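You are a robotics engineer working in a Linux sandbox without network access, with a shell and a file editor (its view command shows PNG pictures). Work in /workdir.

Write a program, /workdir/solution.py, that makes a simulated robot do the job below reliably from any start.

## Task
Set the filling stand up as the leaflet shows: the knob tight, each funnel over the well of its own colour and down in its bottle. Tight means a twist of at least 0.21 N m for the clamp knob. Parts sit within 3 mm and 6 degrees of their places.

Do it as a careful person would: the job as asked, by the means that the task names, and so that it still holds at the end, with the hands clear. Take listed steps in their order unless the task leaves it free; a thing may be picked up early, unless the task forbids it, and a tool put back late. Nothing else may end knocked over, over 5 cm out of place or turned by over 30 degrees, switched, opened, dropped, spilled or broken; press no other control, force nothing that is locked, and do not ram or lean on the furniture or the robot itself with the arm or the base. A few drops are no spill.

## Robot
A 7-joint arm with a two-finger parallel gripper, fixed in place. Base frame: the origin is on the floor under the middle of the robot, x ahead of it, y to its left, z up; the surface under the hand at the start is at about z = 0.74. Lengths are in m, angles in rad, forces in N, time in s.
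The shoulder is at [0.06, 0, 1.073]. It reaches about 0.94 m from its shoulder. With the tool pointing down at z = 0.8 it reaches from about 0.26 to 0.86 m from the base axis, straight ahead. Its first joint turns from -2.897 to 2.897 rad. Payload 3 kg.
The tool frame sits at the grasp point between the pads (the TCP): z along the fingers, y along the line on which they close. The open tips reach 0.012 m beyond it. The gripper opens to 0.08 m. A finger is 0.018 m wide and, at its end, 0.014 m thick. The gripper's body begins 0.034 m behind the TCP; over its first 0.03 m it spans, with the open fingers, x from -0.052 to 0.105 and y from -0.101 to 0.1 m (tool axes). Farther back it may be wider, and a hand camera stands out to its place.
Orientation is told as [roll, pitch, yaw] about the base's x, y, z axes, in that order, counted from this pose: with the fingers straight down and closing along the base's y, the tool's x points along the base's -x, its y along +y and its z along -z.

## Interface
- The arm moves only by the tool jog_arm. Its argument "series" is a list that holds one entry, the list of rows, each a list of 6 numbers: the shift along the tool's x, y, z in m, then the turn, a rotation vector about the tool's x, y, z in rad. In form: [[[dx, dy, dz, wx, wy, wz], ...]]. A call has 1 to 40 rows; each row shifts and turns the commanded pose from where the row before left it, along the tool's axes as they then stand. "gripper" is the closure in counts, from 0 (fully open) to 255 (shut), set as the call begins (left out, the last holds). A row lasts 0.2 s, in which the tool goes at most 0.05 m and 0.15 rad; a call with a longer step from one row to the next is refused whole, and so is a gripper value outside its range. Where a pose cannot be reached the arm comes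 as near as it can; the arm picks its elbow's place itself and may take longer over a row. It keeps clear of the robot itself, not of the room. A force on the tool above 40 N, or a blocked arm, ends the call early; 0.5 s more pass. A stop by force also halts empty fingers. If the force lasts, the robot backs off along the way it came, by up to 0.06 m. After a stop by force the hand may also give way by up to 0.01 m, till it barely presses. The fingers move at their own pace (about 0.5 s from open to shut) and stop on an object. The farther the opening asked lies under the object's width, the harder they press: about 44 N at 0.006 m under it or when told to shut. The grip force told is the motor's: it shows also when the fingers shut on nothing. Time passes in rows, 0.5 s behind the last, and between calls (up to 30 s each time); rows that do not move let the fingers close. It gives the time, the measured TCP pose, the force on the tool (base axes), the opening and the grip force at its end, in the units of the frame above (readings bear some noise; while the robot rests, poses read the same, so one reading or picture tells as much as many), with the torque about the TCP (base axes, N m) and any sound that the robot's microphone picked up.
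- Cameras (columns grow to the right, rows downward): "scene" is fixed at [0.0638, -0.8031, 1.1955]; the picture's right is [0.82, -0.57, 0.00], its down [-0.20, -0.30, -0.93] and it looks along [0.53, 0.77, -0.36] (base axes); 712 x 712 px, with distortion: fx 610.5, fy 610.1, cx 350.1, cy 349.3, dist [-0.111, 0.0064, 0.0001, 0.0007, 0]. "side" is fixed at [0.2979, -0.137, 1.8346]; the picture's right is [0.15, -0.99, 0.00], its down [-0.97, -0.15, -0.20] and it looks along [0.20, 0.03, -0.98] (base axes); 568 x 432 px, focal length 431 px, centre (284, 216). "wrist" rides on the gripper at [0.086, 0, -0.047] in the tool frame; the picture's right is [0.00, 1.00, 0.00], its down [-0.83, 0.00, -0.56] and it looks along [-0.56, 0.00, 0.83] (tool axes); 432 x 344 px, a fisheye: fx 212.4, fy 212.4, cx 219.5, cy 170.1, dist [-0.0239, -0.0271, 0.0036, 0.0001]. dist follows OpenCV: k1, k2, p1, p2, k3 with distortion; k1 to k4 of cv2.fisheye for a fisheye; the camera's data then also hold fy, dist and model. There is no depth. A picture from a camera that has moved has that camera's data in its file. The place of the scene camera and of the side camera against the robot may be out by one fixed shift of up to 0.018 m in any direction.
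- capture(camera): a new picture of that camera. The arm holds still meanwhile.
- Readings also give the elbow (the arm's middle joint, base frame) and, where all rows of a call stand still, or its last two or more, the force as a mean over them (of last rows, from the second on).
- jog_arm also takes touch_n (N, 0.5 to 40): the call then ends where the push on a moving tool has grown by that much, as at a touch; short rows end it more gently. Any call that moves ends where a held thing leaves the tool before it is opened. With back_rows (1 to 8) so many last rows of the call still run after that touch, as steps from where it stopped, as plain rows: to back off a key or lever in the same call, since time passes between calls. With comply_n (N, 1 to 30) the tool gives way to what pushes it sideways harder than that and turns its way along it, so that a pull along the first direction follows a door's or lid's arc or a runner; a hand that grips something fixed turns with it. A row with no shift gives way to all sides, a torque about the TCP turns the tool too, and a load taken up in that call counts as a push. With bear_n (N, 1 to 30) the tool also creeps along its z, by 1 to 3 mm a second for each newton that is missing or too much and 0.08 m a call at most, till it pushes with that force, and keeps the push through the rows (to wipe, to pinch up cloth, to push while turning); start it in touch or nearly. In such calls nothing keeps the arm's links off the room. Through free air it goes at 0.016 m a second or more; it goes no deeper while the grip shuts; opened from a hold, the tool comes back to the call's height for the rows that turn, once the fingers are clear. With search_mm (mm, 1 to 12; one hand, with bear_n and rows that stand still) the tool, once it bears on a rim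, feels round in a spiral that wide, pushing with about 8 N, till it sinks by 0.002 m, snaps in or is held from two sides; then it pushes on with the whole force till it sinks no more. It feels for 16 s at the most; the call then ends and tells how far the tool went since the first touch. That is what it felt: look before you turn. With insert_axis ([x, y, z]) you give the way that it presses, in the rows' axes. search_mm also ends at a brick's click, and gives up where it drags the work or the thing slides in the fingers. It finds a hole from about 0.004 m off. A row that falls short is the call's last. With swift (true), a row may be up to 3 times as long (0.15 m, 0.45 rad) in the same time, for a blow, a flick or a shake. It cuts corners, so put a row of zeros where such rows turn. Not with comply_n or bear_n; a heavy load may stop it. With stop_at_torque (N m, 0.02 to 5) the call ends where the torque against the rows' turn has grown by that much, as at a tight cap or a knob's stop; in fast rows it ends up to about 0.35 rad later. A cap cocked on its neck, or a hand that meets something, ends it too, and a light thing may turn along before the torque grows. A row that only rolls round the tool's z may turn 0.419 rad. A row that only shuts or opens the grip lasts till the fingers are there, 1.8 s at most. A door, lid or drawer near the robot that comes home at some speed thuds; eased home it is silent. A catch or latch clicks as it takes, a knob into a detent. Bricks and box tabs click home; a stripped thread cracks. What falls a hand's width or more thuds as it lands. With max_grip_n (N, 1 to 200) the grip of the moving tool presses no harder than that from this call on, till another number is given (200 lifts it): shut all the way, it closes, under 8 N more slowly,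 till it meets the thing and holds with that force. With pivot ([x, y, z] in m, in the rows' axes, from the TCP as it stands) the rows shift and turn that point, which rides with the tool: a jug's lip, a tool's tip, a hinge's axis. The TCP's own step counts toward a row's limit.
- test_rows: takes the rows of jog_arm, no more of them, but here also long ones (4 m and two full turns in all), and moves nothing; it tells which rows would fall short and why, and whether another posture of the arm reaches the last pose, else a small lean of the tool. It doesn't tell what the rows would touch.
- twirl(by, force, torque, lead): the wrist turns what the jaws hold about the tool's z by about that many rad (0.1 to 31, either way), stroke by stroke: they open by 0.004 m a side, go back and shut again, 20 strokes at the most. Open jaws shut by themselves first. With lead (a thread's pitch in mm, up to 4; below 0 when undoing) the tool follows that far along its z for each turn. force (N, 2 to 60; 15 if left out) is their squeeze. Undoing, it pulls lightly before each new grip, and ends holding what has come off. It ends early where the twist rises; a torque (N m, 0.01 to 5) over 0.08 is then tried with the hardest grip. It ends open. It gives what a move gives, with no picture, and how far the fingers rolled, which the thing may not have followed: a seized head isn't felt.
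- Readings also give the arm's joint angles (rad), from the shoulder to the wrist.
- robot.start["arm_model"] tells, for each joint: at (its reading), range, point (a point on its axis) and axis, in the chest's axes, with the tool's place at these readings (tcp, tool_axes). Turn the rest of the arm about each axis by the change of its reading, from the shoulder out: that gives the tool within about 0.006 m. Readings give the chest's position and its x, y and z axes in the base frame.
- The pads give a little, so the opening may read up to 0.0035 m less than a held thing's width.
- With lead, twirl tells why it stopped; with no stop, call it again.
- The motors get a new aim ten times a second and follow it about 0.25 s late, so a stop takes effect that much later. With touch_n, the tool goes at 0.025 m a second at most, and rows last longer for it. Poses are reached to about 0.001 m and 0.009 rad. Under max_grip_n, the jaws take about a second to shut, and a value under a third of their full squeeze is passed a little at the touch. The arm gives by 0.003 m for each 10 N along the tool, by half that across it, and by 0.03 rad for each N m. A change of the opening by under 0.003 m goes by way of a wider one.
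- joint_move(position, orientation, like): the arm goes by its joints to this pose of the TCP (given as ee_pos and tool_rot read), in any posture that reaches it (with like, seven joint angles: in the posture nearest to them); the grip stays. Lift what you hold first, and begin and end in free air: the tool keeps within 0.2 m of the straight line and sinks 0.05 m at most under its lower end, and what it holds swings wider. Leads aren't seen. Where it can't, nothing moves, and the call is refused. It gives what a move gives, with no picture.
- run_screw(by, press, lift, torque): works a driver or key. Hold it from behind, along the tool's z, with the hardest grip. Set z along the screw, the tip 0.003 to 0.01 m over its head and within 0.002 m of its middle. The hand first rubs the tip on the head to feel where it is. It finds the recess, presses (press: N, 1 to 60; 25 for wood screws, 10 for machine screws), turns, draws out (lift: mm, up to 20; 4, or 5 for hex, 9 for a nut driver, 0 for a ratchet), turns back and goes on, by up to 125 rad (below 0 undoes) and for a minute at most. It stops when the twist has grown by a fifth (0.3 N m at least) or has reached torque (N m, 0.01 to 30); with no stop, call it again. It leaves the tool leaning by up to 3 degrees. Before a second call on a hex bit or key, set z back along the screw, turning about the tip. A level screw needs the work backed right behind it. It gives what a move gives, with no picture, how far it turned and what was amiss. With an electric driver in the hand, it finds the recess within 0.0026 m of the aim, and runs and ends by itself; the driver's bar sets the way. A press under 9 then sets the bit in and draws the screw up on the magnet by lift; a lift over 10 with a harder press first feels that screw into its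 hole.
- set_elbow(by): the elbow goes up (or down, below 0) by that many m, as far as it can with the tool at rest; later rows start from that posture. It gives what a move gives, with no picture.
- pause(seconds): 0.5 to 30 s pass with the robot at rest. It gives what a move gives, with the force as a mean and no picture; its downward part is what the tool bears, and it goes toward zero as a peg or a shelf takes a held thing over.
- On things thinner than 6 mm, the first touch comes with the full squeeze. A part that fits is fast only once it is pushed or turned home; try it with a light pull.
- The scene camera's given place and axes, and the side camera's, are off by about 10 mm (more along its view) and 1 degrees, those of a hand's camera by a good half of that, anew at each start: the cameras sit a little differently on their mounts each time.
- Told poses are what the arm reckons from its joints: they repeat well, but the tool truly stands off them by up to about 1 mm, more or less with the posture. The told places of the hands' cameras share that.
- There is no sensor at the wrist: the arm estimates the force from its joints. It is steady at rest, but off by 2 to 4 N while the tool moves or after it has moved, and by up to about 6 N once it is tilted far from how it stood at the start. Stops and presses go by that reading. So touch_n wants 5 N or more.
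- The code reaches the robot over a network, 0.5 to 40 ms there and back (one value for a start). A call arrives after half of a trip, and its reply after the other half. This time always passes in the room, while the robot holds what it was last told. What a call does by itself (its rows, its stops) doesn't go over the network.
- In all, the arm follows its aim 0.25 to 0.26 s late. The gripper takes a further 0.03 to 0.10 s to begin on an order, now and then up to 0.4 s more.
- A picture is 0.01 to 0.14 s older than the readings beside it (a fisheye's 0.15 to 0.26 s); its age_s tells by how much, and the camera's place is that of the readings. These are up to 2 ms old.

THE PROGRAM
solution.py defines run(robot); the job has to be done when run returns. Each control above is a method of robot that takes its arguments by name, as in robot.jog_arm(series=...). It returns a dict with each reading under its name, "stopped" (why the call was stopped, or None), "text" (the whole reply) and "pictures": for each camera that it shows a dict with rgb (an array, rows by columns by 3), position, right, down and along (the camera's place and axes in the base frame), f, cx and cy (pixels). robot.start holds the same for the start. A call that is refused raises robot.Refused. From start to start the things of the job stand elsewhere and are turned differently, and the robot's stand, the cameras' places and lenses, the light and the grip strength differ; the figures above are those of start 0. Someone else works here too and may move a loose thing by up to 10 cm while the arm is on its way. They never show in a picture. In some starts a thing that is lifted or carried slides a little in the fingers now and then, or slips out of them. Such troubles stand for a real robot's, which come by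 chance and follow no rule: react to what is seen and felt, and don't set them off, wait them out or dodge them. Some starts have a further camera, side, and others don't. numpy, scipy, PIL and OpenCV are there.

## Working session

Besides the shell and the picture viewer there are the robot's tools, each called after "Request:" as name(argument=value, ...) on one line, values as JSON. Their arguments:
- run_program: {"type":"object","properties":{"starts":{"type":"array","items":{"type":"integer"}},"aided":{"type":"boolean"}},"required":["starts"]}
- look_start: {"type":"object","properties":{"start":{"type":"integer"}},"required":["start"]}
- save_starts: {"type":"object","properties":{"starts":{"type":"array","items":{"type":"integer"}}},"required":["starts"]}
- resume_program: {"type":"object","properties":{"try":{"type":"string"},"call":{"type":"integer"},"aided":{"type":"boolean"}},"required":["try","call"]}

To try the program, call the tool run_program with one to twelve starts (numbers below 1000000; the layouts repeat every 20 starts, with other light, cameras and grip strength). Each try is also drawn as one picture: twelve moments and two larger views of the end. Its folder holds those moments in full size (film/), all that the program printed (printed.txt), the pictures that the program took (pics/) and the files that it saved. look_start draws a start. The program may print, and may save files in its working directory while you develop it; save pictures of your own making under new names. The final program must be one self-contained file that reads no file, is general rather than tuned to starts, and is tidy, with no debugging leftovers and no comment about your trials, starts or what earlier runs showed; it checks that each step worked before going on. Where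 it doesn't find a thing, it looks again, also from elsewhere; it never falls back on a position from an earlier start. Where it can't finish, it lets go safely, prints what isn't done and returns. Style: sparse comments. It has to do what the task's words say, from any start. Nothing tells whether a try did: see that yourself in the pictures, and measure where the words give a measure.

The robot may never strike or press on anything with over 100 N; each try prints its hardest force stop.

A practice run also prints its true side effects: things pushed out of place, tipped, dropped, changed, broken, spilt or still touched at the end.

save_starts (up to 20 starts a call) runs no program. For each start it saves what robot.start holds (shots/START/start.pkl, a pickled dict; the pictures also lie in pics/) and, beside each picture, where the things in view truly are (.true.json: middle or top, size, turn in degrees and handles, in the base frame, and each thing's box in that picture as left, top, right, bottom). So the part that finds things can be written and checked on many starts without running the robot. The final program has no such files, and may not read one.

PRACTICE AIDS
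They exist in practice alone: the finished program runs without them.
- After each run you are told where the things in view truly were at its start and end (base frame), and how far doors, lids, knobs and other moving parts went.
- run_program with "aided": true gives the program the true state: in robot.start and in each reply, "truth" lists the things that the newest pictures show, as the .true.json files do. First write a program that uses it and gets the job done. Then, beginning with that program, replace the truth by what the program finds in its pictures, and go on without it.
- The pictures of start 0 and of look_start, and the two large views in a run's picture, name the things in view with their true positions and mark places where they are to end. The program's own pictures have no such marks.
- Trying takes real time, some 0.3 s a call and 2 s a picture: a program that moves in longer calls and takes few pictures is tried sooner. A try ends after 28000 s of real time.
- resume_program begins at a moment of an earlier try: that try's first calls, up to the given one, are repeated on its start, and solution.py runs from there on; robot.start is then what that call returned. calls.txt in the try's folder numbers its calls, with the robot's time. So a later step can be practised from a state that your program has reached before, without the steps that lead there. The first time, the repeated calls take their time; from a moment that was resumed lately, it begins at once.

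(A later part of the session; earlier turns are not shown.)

View /workdir/v/a.png

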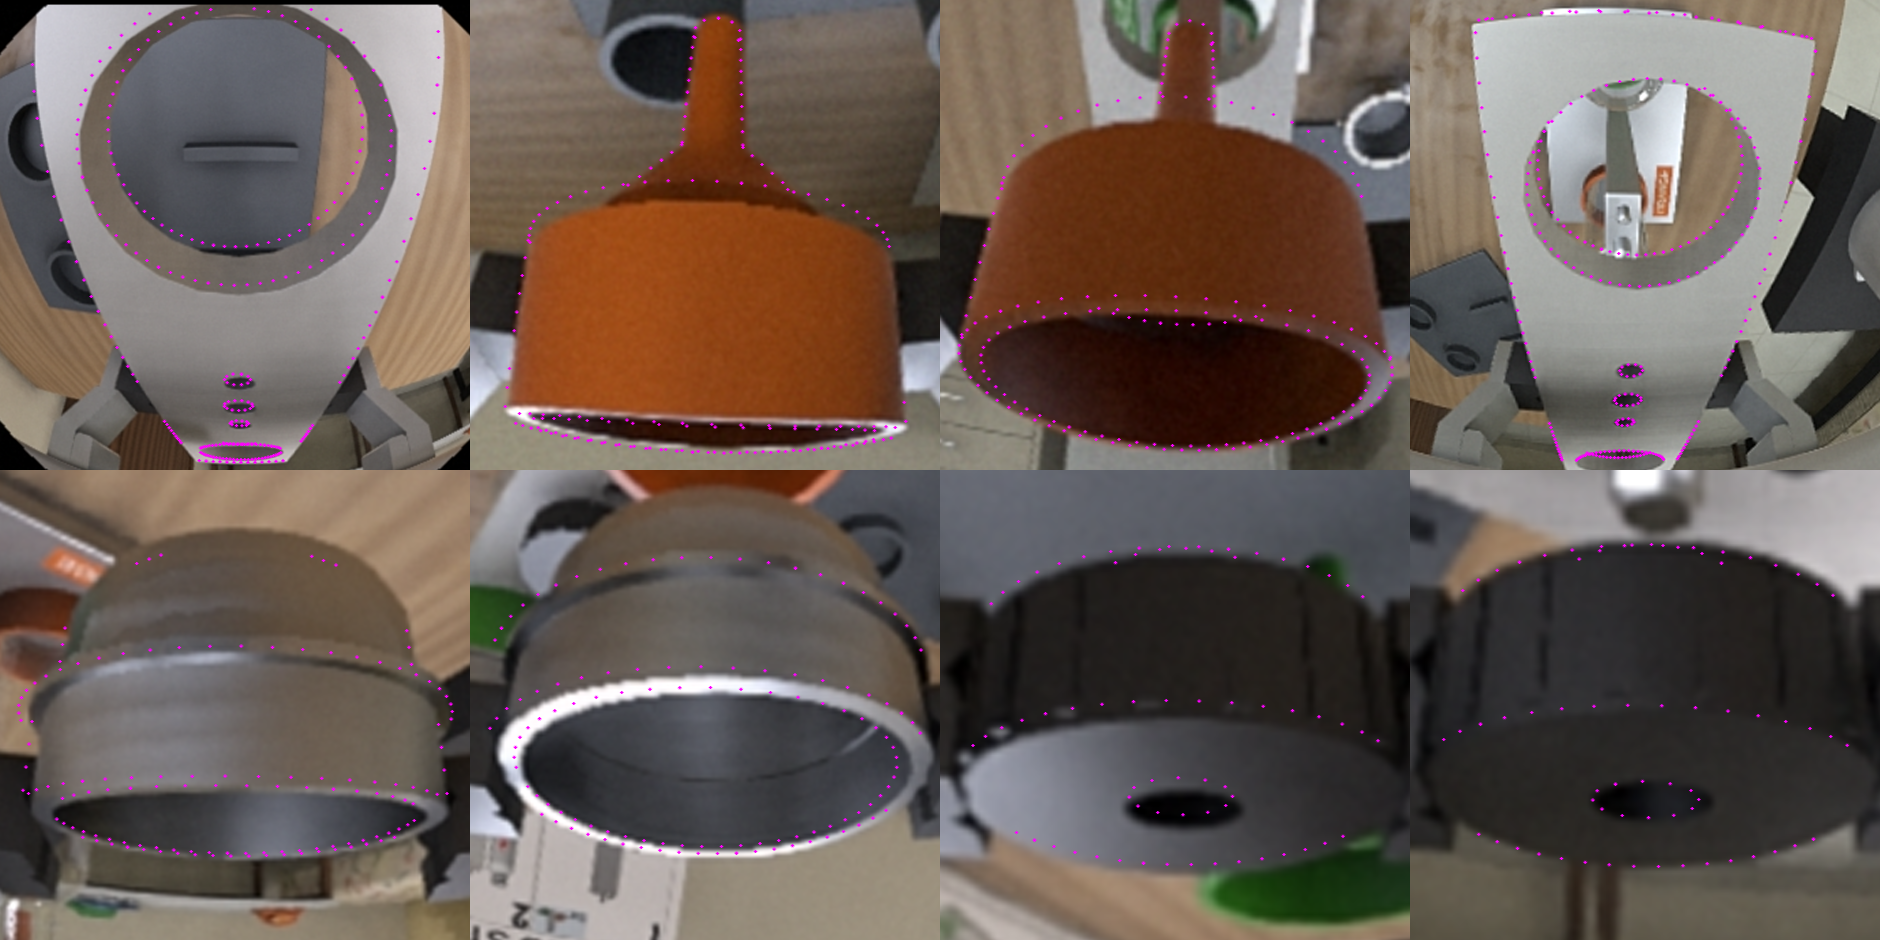

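```bash
cd /workdir && ls && wc -l src/*.py && cat mk.sh && cat src/a_base.py src/b_view.py src/c_shape.py src/d_models.py
```

```text
bak
calls.py
dev.py
e1.py
e2.py
e3.py
ed.py
fake.py
mk.sh
nt.sh
pics
run1.py
run2.py
run3.py
run4.py
runs
sheet.py
shots
solution.py
src
start0
t1.py
t10.py
t11.py
t12.py
t13.py
t14.py
t15.py
t16.py
t17.py
t18.py
t19.py
t2.py
t20.py
t21.py
t22.py
t23.py
t24.py
t25.py
t26.py
t27.py
t28.py
t29.py
t3.py
t30.py
t31.py
t32.py
t33.py
t34.py
t35.py
t36.py
t4.py
t5.py
t6.py
t7.py
t8.py
t9.py
v
   139 src/a_base.py
    59 src/b_view.py
   183 src/c_shape.py
    43 src/d_models.py
   223 src/e_fit.py
    64 src/f_calib.py
    55 src/g_scan.py
   251 src/h_find.py
    61 src/i_scene.py
   290 src/j_plan.py
    73 src/k_arm.py
   224 src/l_look.py
   269 src/m_job.py
    38 src/x_collect.py
    54 src/y_dev.py
  2026 total
#!/bin/sh
cd /workdir; cat src/[a-w]_*.py src/y_dev.py > solution.py; python3 -c "import ast;ast.parse(open('solution.py').read())"; wc -l solution.py
import contextlib
import copy

import cv2
import numpy as np
from scipy import ndimage
from scipy.spatial.transform import Rotation

UP = np.array([0.0, 0.0, 1.0])
TOOL_DOWN = np.diag([-1.0, 1.0, -1.0])
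TABLE_LEVEL = 0.74


def norm(v):
    return np.linalg.norm(v, axis=-1)


def unit(v):
    v = np.asarray(v, float)
    return v / np.maximum(norm(v), 1e-12)[..., None]


def rot(vec):
    return Rotation.from_rotvec(vec).as_matrix()


def rotvec(R):
    return Rotation.from_matrix(R).as_rotvec()


def rot_z(a):
    return rot(np.multiply.outer(a, UP))


def wrap(a, period=2 * np.pi):
    return (a + period / 2) % period - period / 2


def frame(R=None, p=(0, 0, 0)):
    R = np.eye(3) if R is None else np.asarray(R, float)
    p = np.asarray(p, float)
    T = np.zeros(np.broadcast_shapes(R.shape[:-2], p.shape[:-1]) + (4, 4))
    T[..., :3, :3], T[..., :3, 3], T[..., 3, 3] = R, p, 1
    return T


def inv(T):
    Rt = np.swapaxes(T[..., :3, :3], -1, -2)
    return frame(Rt, -(Rt @ T[..., :3, 3:])[..., 0])


def apply(T, P):
    return P @ np.swapaxes(T[..., :3, :3], -1, -2) + T[..., None, :3, 3]


def shifted(T, d):
    T = T.copy()
    T[..., :3, 3] += d
    return T


def turn_between(a, b):
    axis = np.cross(a, b)
    if norm(axis) < 1e-9:
        return np.eye(3)
    return rot(unit(axis) * np.arctan2(norm(axis), np.dot(a, b)))


def axis_frame(axis, p):
    return frame(turn_between(UP, unit(axis)), p)


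def blend(A, B, s):
    s = np.asarray(s, float)
    w = rotvec(A[:3, :3].T @ B[:3, :3])
    return frame(A[:3, :3] @ rot(np.multiply.outer(s, w)), A[:3, 3] + np.multiply.outer(s, B[:3, 3] - A[:3, 3]))


def gap(A, B):
    return norm(A[:3, 3] - B[:3, 3]), norm(rotvec(A[:3, :3].T @ B[:3, :3]))


class Kinematics:
    def __init__(self, start):
        m = start["arm_model"]
        chest = frame(np.array(start["chest axes"]).T, start["chest position"])
        self.q0 = np.array(m["at"])
        self.lo, self.hi = np.array(m["range"]).T
        self.point = apply(chest, np.array(m["point"]))
        self.axis = unit(np.array(m["axis"]) @ chest[:3, :3].T)
        self.tool = chest @ frame(rot(rotvec(np.array(m["tool_axes"]).T)), m["tcp"])
        self.skew = np.array([np.cross(a, np.eye(3)).T for a in self.axis])
        self.shoulder = self.point[0]

    def chain(self, q):
        d = np.asarray(q) - self.q0
        T, out = np.eye(4), []
        for i, K in enumerate(self.skew):
            s, c = np.sin(d[..., i, None, None]), np.cos(d[..., i, None, None])
            R = np.eye(3) + s * K + (1 - c) * (K @ K)
            T = T @ frame(R, self.point[i] - R @ self.point[i])
            out.append(T)
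        return out

    def fk(self, q):
        return self.chain(q)[-1] @ self.tool

    def jacobian(self, q):
        chain = self.chain(q)
        T = chain[-1] @ self.tool
        cols = []
        for C, p, a in zip(chain, self.point, self.axis):
            w = C[..., :3, :3] @ a
            arm = T[..., :3, 3] - C[..., :3, :3] @ p - C[..., :3, 3]
            cols.append(np.concatenate([np.cross(w, arm), 0.25 * w], -1))
        return T, np.stack(cols, -1)

    def ik(self, T, q, margin=0.05, steps=40):
        q = np.array(np.broadcast_to(q, (len(T), 7)))
        lo, hi = self.lo + margin, self.hi - margin
        live, ok = np.arange(len(T)), np.zeros(len(T), bool)
        for _ in range(steps):
            now, J = self.jacobian(q[live])
            w = rotvec(T[live, :3, :3] @ np.swapaxes(now[:, :3, :3], 1, 2))
            e = np.concatenate([T[live, :3, 3] - now[:, :3, 3], 0.25 * w], 1)
            done = norm(e) < 3e-4
            ok[live[done]] = True
            live, J, e = live[~done], J[~done], e[~done]
            if not len(live):
                break
            damp = (1e-4 + 0.05 * norm(e) ** 2)[:, None, None] * np.eye(6)
            for _ in range(2):
                Jt = np.swapaxes(J, 1, 2)
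                dq = (Jt @ np.linalg.solve(J @ Jt + damp, e[..., None]))[..., 0]
                stuck = ((q[live] <= lo) & (dq < 0)) | ((q[live] >= hi) & (dq > 0))
                J = J * ~stuck[:, None]
            dq /= np.maximum(1, np.abs(dq).max(1) / 0.5)[:, None]
            q[live] = np.clip(q[live] + dq, lo, hi)
        return q, ok


class View:
    """One picture with its camera; `mount` is the correction of the camera's told pose."""

    def __init__(self, pic, mount=None):
        self.rgb = np.asarray(pic["rgb"])
        self.h, self.w = self.rgb.shape[:2]
        axes = np.array([pic["right"], pic["down"], pic["along"]], float).T
        self.told = frame(rot(rotvec(axes)), pic["position"])
        self.f = np.array([pic["f"], pic.get("fy", pic["f"])], float)
        self.c = np.array([pic["cx"], pic["cy"]], float)
        self.fisheye = pic.get("model") == "fisheye"
        self.k = np.zeros(5)
        dist = np.ravel(pic.get("dist", []))
        self.k[:len(dist)] = dist[:5]
        self.remount(np.eye(4) if mount is None else mount)

    def remount(self, mount):
        self.pose = self.told @ mount
        self.eye = self.pose[:3, 3]

    def lens(self, X):
        k, z = self.k, X[..., 2]
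        if self.fisheye:
            r = np.maximum(np.hypot(X[..., 0], X[..., 1]), 1e-9)
            t = np.arctan2(r, z)
            ahead = t < 1.2
            t2 = np.minimum(t, 1.3) ** 2
            xy = X[..., :2] * (t * (1 + t2 * (k[0] + t2 * (k[1] + t2 * (k[2] + t2 * k[3])))) / r)[..., None]
        else:
            x, y = np.moveaxis(X[..., :2] / np.maximum(z, 1e-6)[..., None], -1, 0)
            r2 = np.minimum(x * x + y * y, 1.6)
            ahead = (z > 0) & (r2 < 1.6)
            s = 1 + r2 * (k[0] + r2 * (k[1] + r2 * k[4]))
            xy = np.stack([x * s + 2 * k[2] * x * y + k[3] * (r2 + 2 * x * x),
                           y * s + 2 * k[3] * x * y + k[2] * (r2 + 2 * y * y)], -1)
        return np.where(ahead[..., None], xy * self.f + self.c, -1e4)

    def project(self, P):
        return self.lens((P - self.eye) @ self.pose[:3, :3])

    def rays(self, uv):
        uv = np.asarray(uv, float)
        xy = (uv - self.c) / self.f
        if self.fisheye:
            r = np.maximum(norm(xy), 1e-9)
            grid = np.linspace(0, 1.3, 400)
            t = np.interp(r, grid * (1 + sum(self.k[i] * grid ** (2 * i + 2) for i in range(4))), grid)
            d = np.concatenate([xy * (np.sin(t) / r)[..., None], np.cos(t)[..., None]], -1)
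        else:
            d = np.concatenate([xy, np.ones_like(xy[..., :1])], -1)
            for _ in range(8):
                d[..., :2] += np.clip((uv - self.lens(d)) / self.f, -0.2, 0.2)
        return unit(d) @ self.pose[:3, :3].T

    def on_level(self, uv, z):
        d = self.rays(uv)
        return self.eye + d * ((z - self.eye[2]) / np.minimum(d[..., 2], -1e-3))[..., None]


def segment(a, b, step):
    a, b = np.array(a, float), np.array(b, float)
    n = int(norm(b - a) / step + 0.7) or 1
    s = (np.arange(n)[:, None] + 0.5) / n
    return a + s * (b - a), np.tile(unit(b - a), (n, 1))


def circle(r, z, step, x=0.0):
    n = max(10, int(round(2 * np.pi * r / step)))
    a = 2 * np.pi * (np.arange(n) + 0.5) / n
    c, s = np.cos(a), np.sin(a)
    return np.c_[x + r * c, r * s, np.full(n, z)], np.c_[-s, c, np.zeros(n)]


def join(curves):
    curves = list(curves) + [(np.zeros((0, 3)),) * 2]
    return tuple(np.concatenate(c) for c in zip(*curves))


class Block:
    """A box, with round holes (x, radius) along its z."""

    def __init__(self, size, at, turn=(0, 0, 0), holes=(), step=0.004):
        self.hi = np.array(size) / 2
        self.lo, self.pose, self.holes, self.step = -self.hi, frame(rot(turn), at), holes, step
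        curves = []
        for k in range(3):
            for signs in ((1, 1, 1), (1, 1, -1), (1, -1, 1), (1, -1, -1)):
                a = np.roll(signs, k) * self.hi
                curves.append(segment(a, a - 2 * self.hi * np.eye(3)[k], step))
        curves += [circle(r, z, step / 2, x) for x, r in holes for z in (self.lo[2], self.hi[2])]
        self.creases = join(curves)

    def sdf(self, P):
        q = np.abs(P) - self.hi
        d = norm(np.maximum(q, 0)) + np.minimum(q.max(-1), 0)
        for x, r in self.holes:
            d = np.maximum(d, r - np.hypot(P[..., 0] - x, P[..., 1]))
        return d

    def edges(self, eye):
        return self.creases

    def skin(self, step):
        ticks = [np.linspace(-h, h, int(np.ceil(2 * h / step)) + 1) for h in self.hi]
        P = np.stack(np.meshgrid(*ticks), -1).reshape(-1, 3)
        return P[np.abs(self.sdf(P)) < 1e-6]


class Lathe:
    """A turned solid: outer and inner profiles (r, z, sharp) in mm, each from the foot up."""

    CELL, PAD = 0.0004, 0.02

    def __init__(self, outer, inner=(), at=(0, 0, 0), step=0.003):
        nodes = np.array(list(outer) + list(inner)[::-1], float)
        self.outer, self.pose, self.step = nodes[:len(outer), :2] / 1000, frame(None, at), step
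        self.creases = join(circle(r / 1000, z / 1000, step) for r, z, sharp in nodes if sharp)
        poly = nodes[:, :2] / 1000
        if not inner:
            poly = np.vstack([poly, poly[::-1] * [-1, 1]])
        self.radius = poly[:, 0].max()
        self.lo = np.array([-self.radius, -self.radius, poly[:, 1].min()])
        self.hi = np.array([self.radius, self.radius, poly[:, 1].max()])
        self.corner = np.array([self.radius + self.PAD, self.hi[2] + self.PAD])
        G = np.stack(np.meshgrid(np.arange(0, self.corner[0] + self.CELL, self.CELL),
                                 np.arange(self.lo[2] - self.PAD, self.corner[1] + self.CELL, self.CELL),
                                 indexing="ij"), -1)
        d, inside = np.inf, False
        for a, b in zip(poly, np.roll(poly, -1, 0)):
            e = b - a + 1e-12
            s = np.clip((G - a) @ e / (e @ e), 0, 1)
            d = np.minimum(d, norm(G - a - s[..., None] * e))
            inside ^= ((a[1] > G[..., 1]) != (b[1] > G[..., 1])) & (G[..., 0] < a[0] + (G[..., 1] - a[1]) * e[0] / e[1])
        self.table = np.where(inside, -d, d)

    def sdf(self, P):
        r, z = np.hypot(P[..., 0], P[..., 1]), P[..., 2]
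        rc, zc = np.minimum(r, self.corner[0]), np.clip(z, self.lo[2] - self.PAD, self.corner[1])
        i, j = (rc / self.CELL + 0.5).astype(int), ((zc - self.lo[2] + self.PAD) / self.CELL + 0.5).astype(int)
        return self.table[i, j] + np.hypot(r - rc, z - zc)

    def edges(self, eye):
        return join([self.creases, self.sides(eye)])

    def sides(self, eye):
        curves, far, way = [], np.hypot(*eye[:2]), np.arctan2(eye[1], eye[0])
        for (r0, z0), (r1, z1) in zip(self.outer, self.outer[1:]):
            if z1 - z0 < 0.002:
                continue
            c = (r0 + (r1 - r0) * (eye[2] - z0) / (z1 - z0)) / max(far, 1e-6)
            for sign in (-1, 1) if abs(c) < 1 else ():
                a = way + sign * np.arccos(c)
                u = np.array([np.cos(a), np.sin(a), 0])
                curves.append(segment(r0 * u + z0 * UP, r1 * u + z1 * UP, self.step))
        return join(curves)

    def skin(self, step):
        along = np.r_[0, np.cumsum(norm(np.diff(self.outer, axis=0)))]
        s = np.linspace(0, along[-1], int(np.ceil(along[-1] / step)) + 1)
        return join(circle(r, z, step) for r, z in zip(*(np.interp(s, along, c) for c in self.outer.T)))[0]


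class Glass(Lathe):
    """A clear turned solid. Only its contour shows."""

    def __init__(self, outer):
        super().__init__(outer)
        slopes = np.diff(self.outer, axis=0)
        faces = np.vstack([(0, -1), slopes[:, ::-1] * [1, -1], (0, 1)])
        rings = []
        for (r, z), (a, b), (c, d) in zip(self.outer, faces, faces[1:]):
            P, D = circle(r, z, self.step)
            out = np.cross(D, UP)
            rings += [(P, D, a * out + b * UP, c * out + d * UP)] * int(a * d > b * c)
        self.rings = [np.concatenate(column) for column in zip(*rings)]

    def edges(self, eye):
        P, D, below, above = self.rings
        below, above = (((eye - P) * n).sum(1) > 0 for n in (below, above))
        turning = below != above
        return join([(P[turning], D[turning]), self.sides(eye)])


class Shape:
    def __init__(self, *parts):
        self.parts, self.clear = parts, isinstance(parts[0], Glass)
        self.inverse = [inv(p.pose) for p in parts]
        corners = np.concatenate([apply(p.pose, np.where(np.indices((2, 2, 2)).reshape(3, -1).T, p.lo, p.hi))
                                  for p in parts])
        self.lo, self.hi = corners.min(0), corners.max(0)
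        self.middle, self.reach = (self.lo + self.hi) / 2, norm(self.hi - self.lo) / 2

    def sdf(self, P):
        return np.min([p.sdf(apply(I, P)) for p, I in zip(self.parts, self.inverse)], 0)

    def skin(self, step):
        return np.concatenate([apply(p.pose, p.skin(step)) for p in self.parts])

    def hides(self, eye, P, slack=-0.0005):
        hidden = np.zeros(len(P), bool)
        if self.clear:
            return hidden
        for part, I in zip(self.parts, self.inverse):
            Q = apply(I, P)
            ray = apply(I, eye[None]) - Q + 1e-12
            a, b = (part.lo - slack - Q) / ray, (part.hi + slack - Q) / ray
            t0, t1 = np.maximum(np.minimum(a, b).max(1), 0), np.minimum(np.maximum(a, b).min(1), 1)
            k = np.flatnonzero((t1 > t0) & ~hidden)
            if len(k):
                t = t0[k, None] + (t1 - t0)[k, None] * np.linspace(0.01, 0.99, 28)
                hidden[k] = part.sdf(Q[k, None] + t[..., None] * ray[k, None]).min(1) < slack
        return hidden

    def edges(self, eye):
        curves = []
        for part, I in zip(self.parts, self.inverse):
            P, D = part.edges(apply(I, eye[None])[0])
            curves.append((apply(part.pose, P), D @ part.pose[:3, :3].T))
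        P, D = join(curves)
        keep = ~self.hides(eye, P)
        return P[keep], D[keep]


class Body:
    def __init__(self, name, shape, pose, score=0.0, tint=0.0):
        self.name, self.shape, self.pose, self.score, self.tint = name, shape, pose, score, tint

    @property
    def middle(self):
        return apply(self.pose, self.shape.middle[None])[0]

    def at(self, pose, score=None):
        return Body(self.name, self.shape, pose, self.score if score is None else score, self.tint)

    def sdf(self, P):
        return self.shape.sdf(apply(inv(self.pose), P))

    def hides(self, eye, P, slack=-0.0005):
        I = inv(self.pose)
        return self.shape.hides(apply(I, eye[None])[0], apply(I, P), slack)


def tube(inner, outer, foot, top, x, y=0.0):
    return Lathe([(outer, foot, 1), (outer, top, 1)], [(inner, foot, 1), (inner, top, 1)], (x, y, 0))


def peg(radius, foot, top, x):
    return Lathe([(radius, foot, 0), (radius, top, 1)], at=(x, 0, 0), step=0.002)


def hand_shape(opening):
    parts = [Block((0.042, 0.206, 0.08), (0, 0, -0.074))]
    for s in (-1, 1):
        parts += [Block((0.018, 0.014, 0.021), (0, s * (opening / 2 + 0.007), 0.0015)),
                  Block((0.021, 0.022, 0.03), (0, s * (opening / 2 + 0.016), -0.02))]
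    return Shape(*parts)


WELL_X, PLATE, POST, STUD, BOARD = 0.068, 0.012, 0.186, 0.211, 0.008
STAND = Shape(Block((0.21, 0.124, PLATE), (0, 0, PLATE / 2)),
              Block((0.049, 0.0155, POST - PLATE), (0, 0, (POST + PLATE) / 2), step=0.003),
              tube(26.2, 30.2, 12, 30, -WELL_X), tube(26.2, 30.2, 12, 30, WELL_X),
              peg(3.6, 186, 211, 0), peg(2.6, 186, 197, -0.017), peg(2.6, 186, 197, 0.017))
BRIDGE = Shape(Block((0.196, 0.052, 0.01), (0, 0, 0.005),
                     holes=[(-WELL_X, 0.02), (WELL_X, 0.02), (0, 0.004), (-0.017, 0.003), (0.017, 0.003)]))
BOTTLE = Shape(Glass([(21.7, 0, 1), (24.5, 5, 0), (24.5, 108.5, 0), (18.9, 121.3, 0), (12.9, 128, 0), (12.9, 154, 1)]))
# Between the fingers, the glass shows a slimmer contour.
HELD_BOTTLE = Shape(Glass([(20.5, 0, 1), (23.3, 5, 0), (23.1, 105, 0), (22.2, 113, 0), (18.4, 121.3, 0), (12.5, 128, 0),
                           (12.5, 154, 1)]))
FUNNEL = Shape(Lathe([(4.8, 0, 1), (5.5, 28.5, 0), (18.6, 44.4, 0), (18.6, 50.5, 0), (29, 50.5, 1), (29, 80, 1)],
                     [(3, 0, 0), (4, 31, 0), (15, 46, 0), (15, 54.7, 1), (26, 54.7, 1), (26, 80, 1)]))
CUP = Shape(Lathe([(18, 0, 0), (24.8, 6, 0), (24.8, 19, 0), (29.3, 19, 0), (29.3, 20.5, 1), (27.3, 20.5, 0), (27.3, 33, 1)],
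                  [(0, 0, 0), (0, 3, 0), (22, 3, 0), (23.7, 33, 1)]))
KNOB = Shape(Lathe([(7.3, 0, 1), (7.3, 6, 0), (15.9, 6, 1), (15.9, 18, 1)], [(3.7, 0, 1), (3.7, 18, 1)], step=0.002))
RING_BOARD = Shape(Block((0.22, 0.24, BOARD), (0, 0, BOARD / 2), step=0.008),
                   tube(27.6, 31, 8, 22, -0.0543, 0.049), tube(27.6, 31, 8, 22, 0.0543, 0.049),
                   Block((0.008, 0.06, 0.012), (-0.036, -0.075, 0.014)),
                   Block((0.008, 0.06, 0.012), (0.036, -0.075, 0.014)))
TUBE_BOARD = Shape(Block((0.22, 0.24, BOARD), (0, 0, BOARD / 2), step=0.008),
                   tube(20.2, 24.3, 8, 64, -0.055, 0.0795), tube(20.2, 24.3, 8, 64, 0.055, 0.0795))
LEAN, SHEET = np.radians(30), 0.305
LEAFLET = Shape(Block((0.42, 0.003, SHEET), (0, 0.0015 + SHEET / 2 * np.sin(LEAN), SHEET / 2 * np.cos(LEAN)),
                      (-LEAN, 0, 0), step=0.012))
```

```bash
cd /workdir && cat src/l_look.py src/k_arm.py
```

```text
WANTED = {"stand": 1, "tube board": 1, "bridge": 1, "ring board": 1, "funnel": 2, "cup": 2, "knob": 1, "bottle": 2}
# Survey views: bearing from the workplace, reach, height, pitch and yaw of the hand.
SWEEPS = ([(a, 0.48, 1.10, 0.25, 0) for a in (-0.76, -0.38, 0, 0.38, 0.76)] +
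          [(a, 0.69, 1.07, 0.2, 0) for a in (0.7, 0.35, 0, -0.35, -0.7)] +
          [(a, 0.66, 1.08, 0, 1.7) for a in (-0.6, -0.05)] + [(a, 0.66, 1.08, 0, -1.7) for a in (0.6, 0.05)],
          [(a, 0.73, 1.07, 0.15, 1.1) for a in (-1, -0.55, -0.1, 0.35)] +
          [(a, 0.73, 1.07, 0.15, -1.1) for a in (1, 0.55, 0.1, -0.35)] +
          [(a, 0.5, 1.07, 0.1, -2.2) for a in (-0.8, -0.25, 0.25, 0.8)])


def merged(base, riders):
    """The body together with the opaque ones of the riders."""
    pieces = list(base.shape.parts)
    for body in riders:
        for piece in map(copy.copy, () if body.shape.clear else body.shape.parts):
            piece.pose = inv(base.pose) @ body.pose @ piece.pose
            pieces.append(piece)
    return Body(base.name, Shape(*pieces), base.pose)


def on_table(body):
    return body.at(shifted(body.pose, UP * (TABLE_LEVEL - body.pose[2, 3])))


def centred(part, grip):
    """The part's pose in the tool's frame, once the pads have squared it up between them."""
    nearest = np.array([0, 0, np.clip(inv(grip)[2, 3], 0, part.shape.hi[2])])
    pivot = apply(grip, nearest[None])[0]
    a = grip[:3, 1] if part.name == "bridge" else grip[:3, 2]
    b = np.array([0, np.sign(a[1]), 0]) if part.name == "bridge" else unit(a * [1, 0, 1])
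    return nudge(grip, pivot, np.r_[0, -pivot[1], 0, rotvec(turn_between(a, b))])


class Lookout:
    """Knows where things are, and moves the camera to keep that knowledge fresh."""

    def __init__(self, robot):
        self.arm, self.scene, self.planner, self.stand = Arm(robot), None, None, None
        self.held, self.grip, self.felt, self.fitted = None, None, None, []
        scene = View(robot.start["pictures"]["scene"])
        aim = scene.on_level(scene.c, TABLE_LEVEL + 0.11) - self.arm.kin.shoulder
        self.bearing = np.arctan2(aim[1], aim[0])

    def load(self):
        hand = hand_balls(self.arm.opening)
        return hand if self.held is None else np.vstack([hand, part_balls(self.held.shape, self.grip)])

    def travel(self, q):
        route = self.planner.route(self.arm.q, q, self.load(), [self.held])
        if route is None:
            raise Mishap("no free way")
        for posture in route:
            self.arm.swing(posture)

    def look(self):
        view = self.arm.look()
        if self.held is not None:
            self.held.pose = self.arm.pose @ self.grip
            view.hand = merged(view.hand, [self.held])
        return view

    def others(self, body, distance=np.inf):
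        return [b for b in self.scene.near(body, distance) if b is not self.held]

    def sweep(self, stations):
        views, planner = [], self.planner or Planner(self.arm.kin, None)
        for bearing, reach, height, pitch, yaw in stations:
            turn = rot_z(self.bearing + bearing)
            tool = frame(turn @ rot([0, pitch, 0]) @ rot_z(yaw) @ TOOL_DOWN,
                         self.arm.kin.shoulder * [1, 1, 0] + turn @ [reach, 0, height])
            q, ok = planner.postures(tool[None])
            if ok[0] and (self.planner is None or self.planner.gap(q, self.load(), [self.held])[0] > 0.02):
                (self.arm.swing if self.planner is None else self.travel)(q[0])
                views.append(self.look())
        return views

    def survey(self):
        self.arm.slide(shifted(self.arm.pose, UP * max(0.01, 1.1 - self.arm.pose[2, 3])), gripper=0)
        views = []
        for stations in SWEEPS:
            views += self.sweep(stations)
            if self.scene is None:
                self.furnish(views)
            if self.stand is None and self.scene is not None and self.gather(views, ["stand"]):
                self.stand = self.scene.named("stand")[0]
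                self.tune([(on_table(self.stand), views)])
            if self.stand is not None and self.gather(views, WANTED):
                break
        if self.stand is None:
            raise Mishap("the stand wasn't found")
        note("survey", *self.scene.bodies[2:])
        before, close = on_table(self.stand), self.locate_stand()
        self.tune([(before, views), (on_table(self.stand), close)])

    def furnish(self, views):
        """Calibrates the camera, and sets the scene up with the leaflet and the table."""
        self.arm.mount, cloud = calibrate(views)
        for v in views:
            v.remount(self.arm.mount)
        leaflet = find_leaflet(cloud)
        if leaflet is not None:
            leaflet = fit(leaflet, views, freedom((0.015, 0.002, 0), (0, 0, 0.005), leaflet.pose[:3, :3]))
            table = find_table(Finder(views, [leaflet]).canvases, leaflet)
            self.scene = Scene(table, self.arm.kin.shoulder)
            self.scene.bodies += [leaflet, Body("prop", PROP, leaflet.pose)]
            self.planner = Planner(self.arm.kin, self.scene)

    def tune(self, sightings):
        self.arm.mount = trim(self.arm.mount, sightings)
        self.stand.pose = sightings[-1][0].pose
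        note("mount", self.arm.mount[:3, 3] * 1000, self.stand)

    def gather(self, views, names):
        """Adds the things of these kinds that the scene still lacks; true if then none is missing."""
        finder = Finder(views, self.others(self.scene.table), self.scene.table)
        for name in names:
            lacking = WANTED[name] - len(self.scene.named(name))
            if lacking:
                self.scene.bodies += finder.find(name, spread_over(self.scene.table, 0.094, 0.1), lacking)
        return all(len(self.scene.named(name)) == WANTED[name] for name in names)

    def inspect(self, body, distance, count):
        camera = self.arm.told_camera @ self.arm.mount
        views = []
        for q in self.planner.outlooks(body, distance, count, camera, self.arm.q, self.load(), [self.held]):
            self.travel(q)
            views.append(self.look())
        return views

    def move(self, body, pose):
        for rider in self.fitted if body is self.stand else ():
            rider.pose = pose @ np.linalg.solve(body.pose, rider.pose)
        body.pose = pose

    def find_again(self, body, views, distance):
        """Finds a thing that is no longer at its place, within that distance of it."""
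        centres = spread_over(self.scene.table, 0.094, 0.08)
        centres = centres[norm(centres[:, :2] - body.middle[:2]) < distance]
        known = [b for b in self.others(body) if body is not self.stand or b not in self.fitted]
        finder = Finder(views, known, self.scene.table)
        found = [b for b in finder.find(body.name, centres, 1 + bool(body.tint)) if b.tint * body.tint >= 0]
        note("find again", body.name, distance, *found)
        if found:
            self.move(body, found[0].pose)
        return bool(found)

    def hunt(self, body):
        """Yields each time that the thing may be where the scene has it, searching ever wider in between."""
        if body.score:
            yield
            below = body.at(frame(None, np.r_[body.middle[:2], TABLE_LEVEL] - body.shape.middle * [1, 1, 0]))
            if self.find_again(body, self.inspect(below, 0.33, 4), 0.22):
                yield
        views = []
        for stations in SWEEPS:
            views += self.sweep(stations)
            if self.find_again(body, views, np.inf):
                yield

    def recheck(self, target, views):
        """Follows up the things around the target that these views should show, but don't."""
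        for body in self.others(target, 0.2):
            if body.name in KINDS and body not in self.fitted and not (body is self.stand and self.fit_stand(views, 0.002)):
                near, others = facing(views, body.middle, 3), self.others(body, 0.15)
                if near and shown(body, near, others) > 0.6:
                    score = refine(body, near, leeway(body, 0.002, 0.02), others, (2.5, 1.5, 1.0)).score
                    note("recheck", body.name, score) if score < KINDS[body.name].least else None
                    if score < 0.55 * KINDS[body.name].least:
                        self.find_again(body, views, 0.18)

    def confirm(self, part, views):
        """Fits the part in close views; false if it isn't there."""
        best = Finder(views, table=self.scene.table).pin(part, self.others(part, 0.12))
        note("confirm", best, gap(best.pose, part.pose))
        felt = part is self.felt and norm(best.middle - part.middle) < 0.008
        if best.score < KINDS[part.name].sure * (0.4 if felt else 1) or best.tint * part.tint < 0:
            return False
        part.pose, part.score = best.pose, best.score
        return True

    def locate(self, part):
        """Pins the part down in close views, and gives those."""
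        for _ in self.hunt(part):
            views = self.inspect(part, 0.19 + 0.3 * part.shape.reach, 3)
            if views:
                self.recheck(part, views)
                if self.confirm(part, views):
                    return views
        raise Lost(f"the {part.name} wasn't found")

    def fit_stand(self, views, shift):
        """Fits the stand in the views; false if they don't show it at its place."""
        others = [b for b in self.others(self.stand, 0.1) if b not in self.fitted]
        body = merged(self.stand, self.fitted)
        if shown(self.stand, views, others + self.fitted) < 0.2:
            return False
        body = fit(body, views, freedom((shift, shift, 0.0003), (0, 0, 6 * shift)), others, tries=160, rounds=3)
        note("stand", body, gap(body.pose, self.stand.pose))
        if body.score > KINDS["stand"].least:
            self.move(self.stand, body.pose)
        return body.score > KINDS["stand"].least

    def locate_stand(self):
        for _ in self.hunt(self.stand):
            views = self.inspect(self.stand, 0.28, 3)
            if self.fit_stand(views, 0.003):
                return views
        raise Lost("the stand wasn't found")

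    def fit_held(self, view):
        """Follows a part that has slid or swung between the pads."""
        tool, canvas = self.arm.pose, view.fresh(self.arm.hand())
        part = Body(self.held.name, HELD_BOTTLE if self.held.shape.clear else self.held.shape, self.held.pose)
        y = tool[:3, 1]
        ways = np.vstack([freedom((0.001, 0.0002, 0.001), axes=tool[:3, :3]), 0.012 * np.r_[np.cross(y, part.middle - tool[:3, 3]), y]])
        kept = support(search(part, [canvas], 0.4 * ways, tries=80, rounds=2), [canvas])
        fits = [fit(part, [canvas], wide * ways, tries=300, rounds=5) for wide in (1.5, 5)]
        body = max(fits, key=lambda b: b.score - 5 * norm(b.middle - part.middle))
        note("held", part, kept, body, (inv(tool) @ body.pose @ inv(self.grip))[:3, 3] * 1000, gap(body.pose, part.pose))
        if body.score > max(kept + 0.1, KINDS[part.name].sure):
            self.grip = centred(part, inv(tool) @ body.pose)
            self.held.pose = tool @ self.grip


class Mishap(Exception):
    """A step went wrong in a way that another try may mend."""


class Lost(Exception):
    """The job can't be finished."""


class Arm:
    STILL = [0.0] * 6

    def __init__(self, robot):
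        self.robot, self.state, self.kin, self.mount = robot, robot.start, Kinematics(robot.start), np.eye(4)
        self.told_camera = inv(self.pose) @ View(robot.start["pictures"]["wrist"]).told

    @property
    def pose(self):
        return frame(Rotation.from_euler("xyz", self.state["tool_rot"]).as_matrix() @ TOOL_DOWN, self.state["ee_pos"])

    @property
    def q(self):
        return np.array(self.state["joint angles"])

    @property
    def opening(self):
        return self.state["gripper_width"]

    def do(self, control, **args):
        """Runs one control and tells why it was stopped, if it was."""
        try:
            self.state = getattr(self.robot, control)(**args)
        except self.robot.Refused as why:
            raise Mishap(f"{control} was refused: {why}") from why
        return self.state["stopped"]

    def jog(self, rows, **args):
        return self.do("jog_arm", series=[rows], **args)

    def slide(self, *goals, step=0.02, **args):
        """Goes straight from goal to goal; true if it got to the last unhindered."""
        poses = [self.pose]
        for goal in goals:
            far, turn = gap(poses[-1], goal)
            poses += list(blend(poses[-1], goal, np.linspace(0, 1, int(max(far / step, turn / 0.08)) + 2)[1:]))
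        steps = inv(np.array(poses[:-1])) @ poses[1:]
        rows = np.c_[steps[:, :3, 3], rotvec(steps[:, :3, :3])].tolist()
        return not any(self.jog(rows[i:i + 40], **args) for i in range(0, len(rows), 40))

    def swing(self, goal):
        """Goes by the joints, in legs short enough to stay on the straight way between the postures."""
        start = self.q
        legs = int(np.max(np.abs(goal - start) / [0.7, 0.6, 0.7, 0.7, 1.0, 1.0, 2.0])) + 1
        for q in np.linspace(start, goal, legs + 1)[1:]:
            T = self.kin.fk(q)
            angles = Rotation.from_matrix(T[:3, :3] @ TOOL_DOWN).as_euler("xyz")
            stopped = self.do("joint_move", position=T[:3, 3].tolist(), orientation=angles.tolist(), like=q.tolist())
            if stopped:
                raise Mishap(f"a move was stopped: {stopped}")

    def open(self, opening=0.08):
        self.jog([self.STILL], gripper=int(255 * max(0.0, 1 - opening / 0.08)))

    def shut(self, force):
        self.jog([self.STILL], gripper=255, max_grip_n=force)

    def hand(self):
        return Body("hand", hand_shape(self.opening), self.pose)

    def look(self):
        self.do("pause", seconds=0.5)
        return Picture(self.robot.capture(camera="wrist")["pictures"]["wrist"], self.mount, self.hand())
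```

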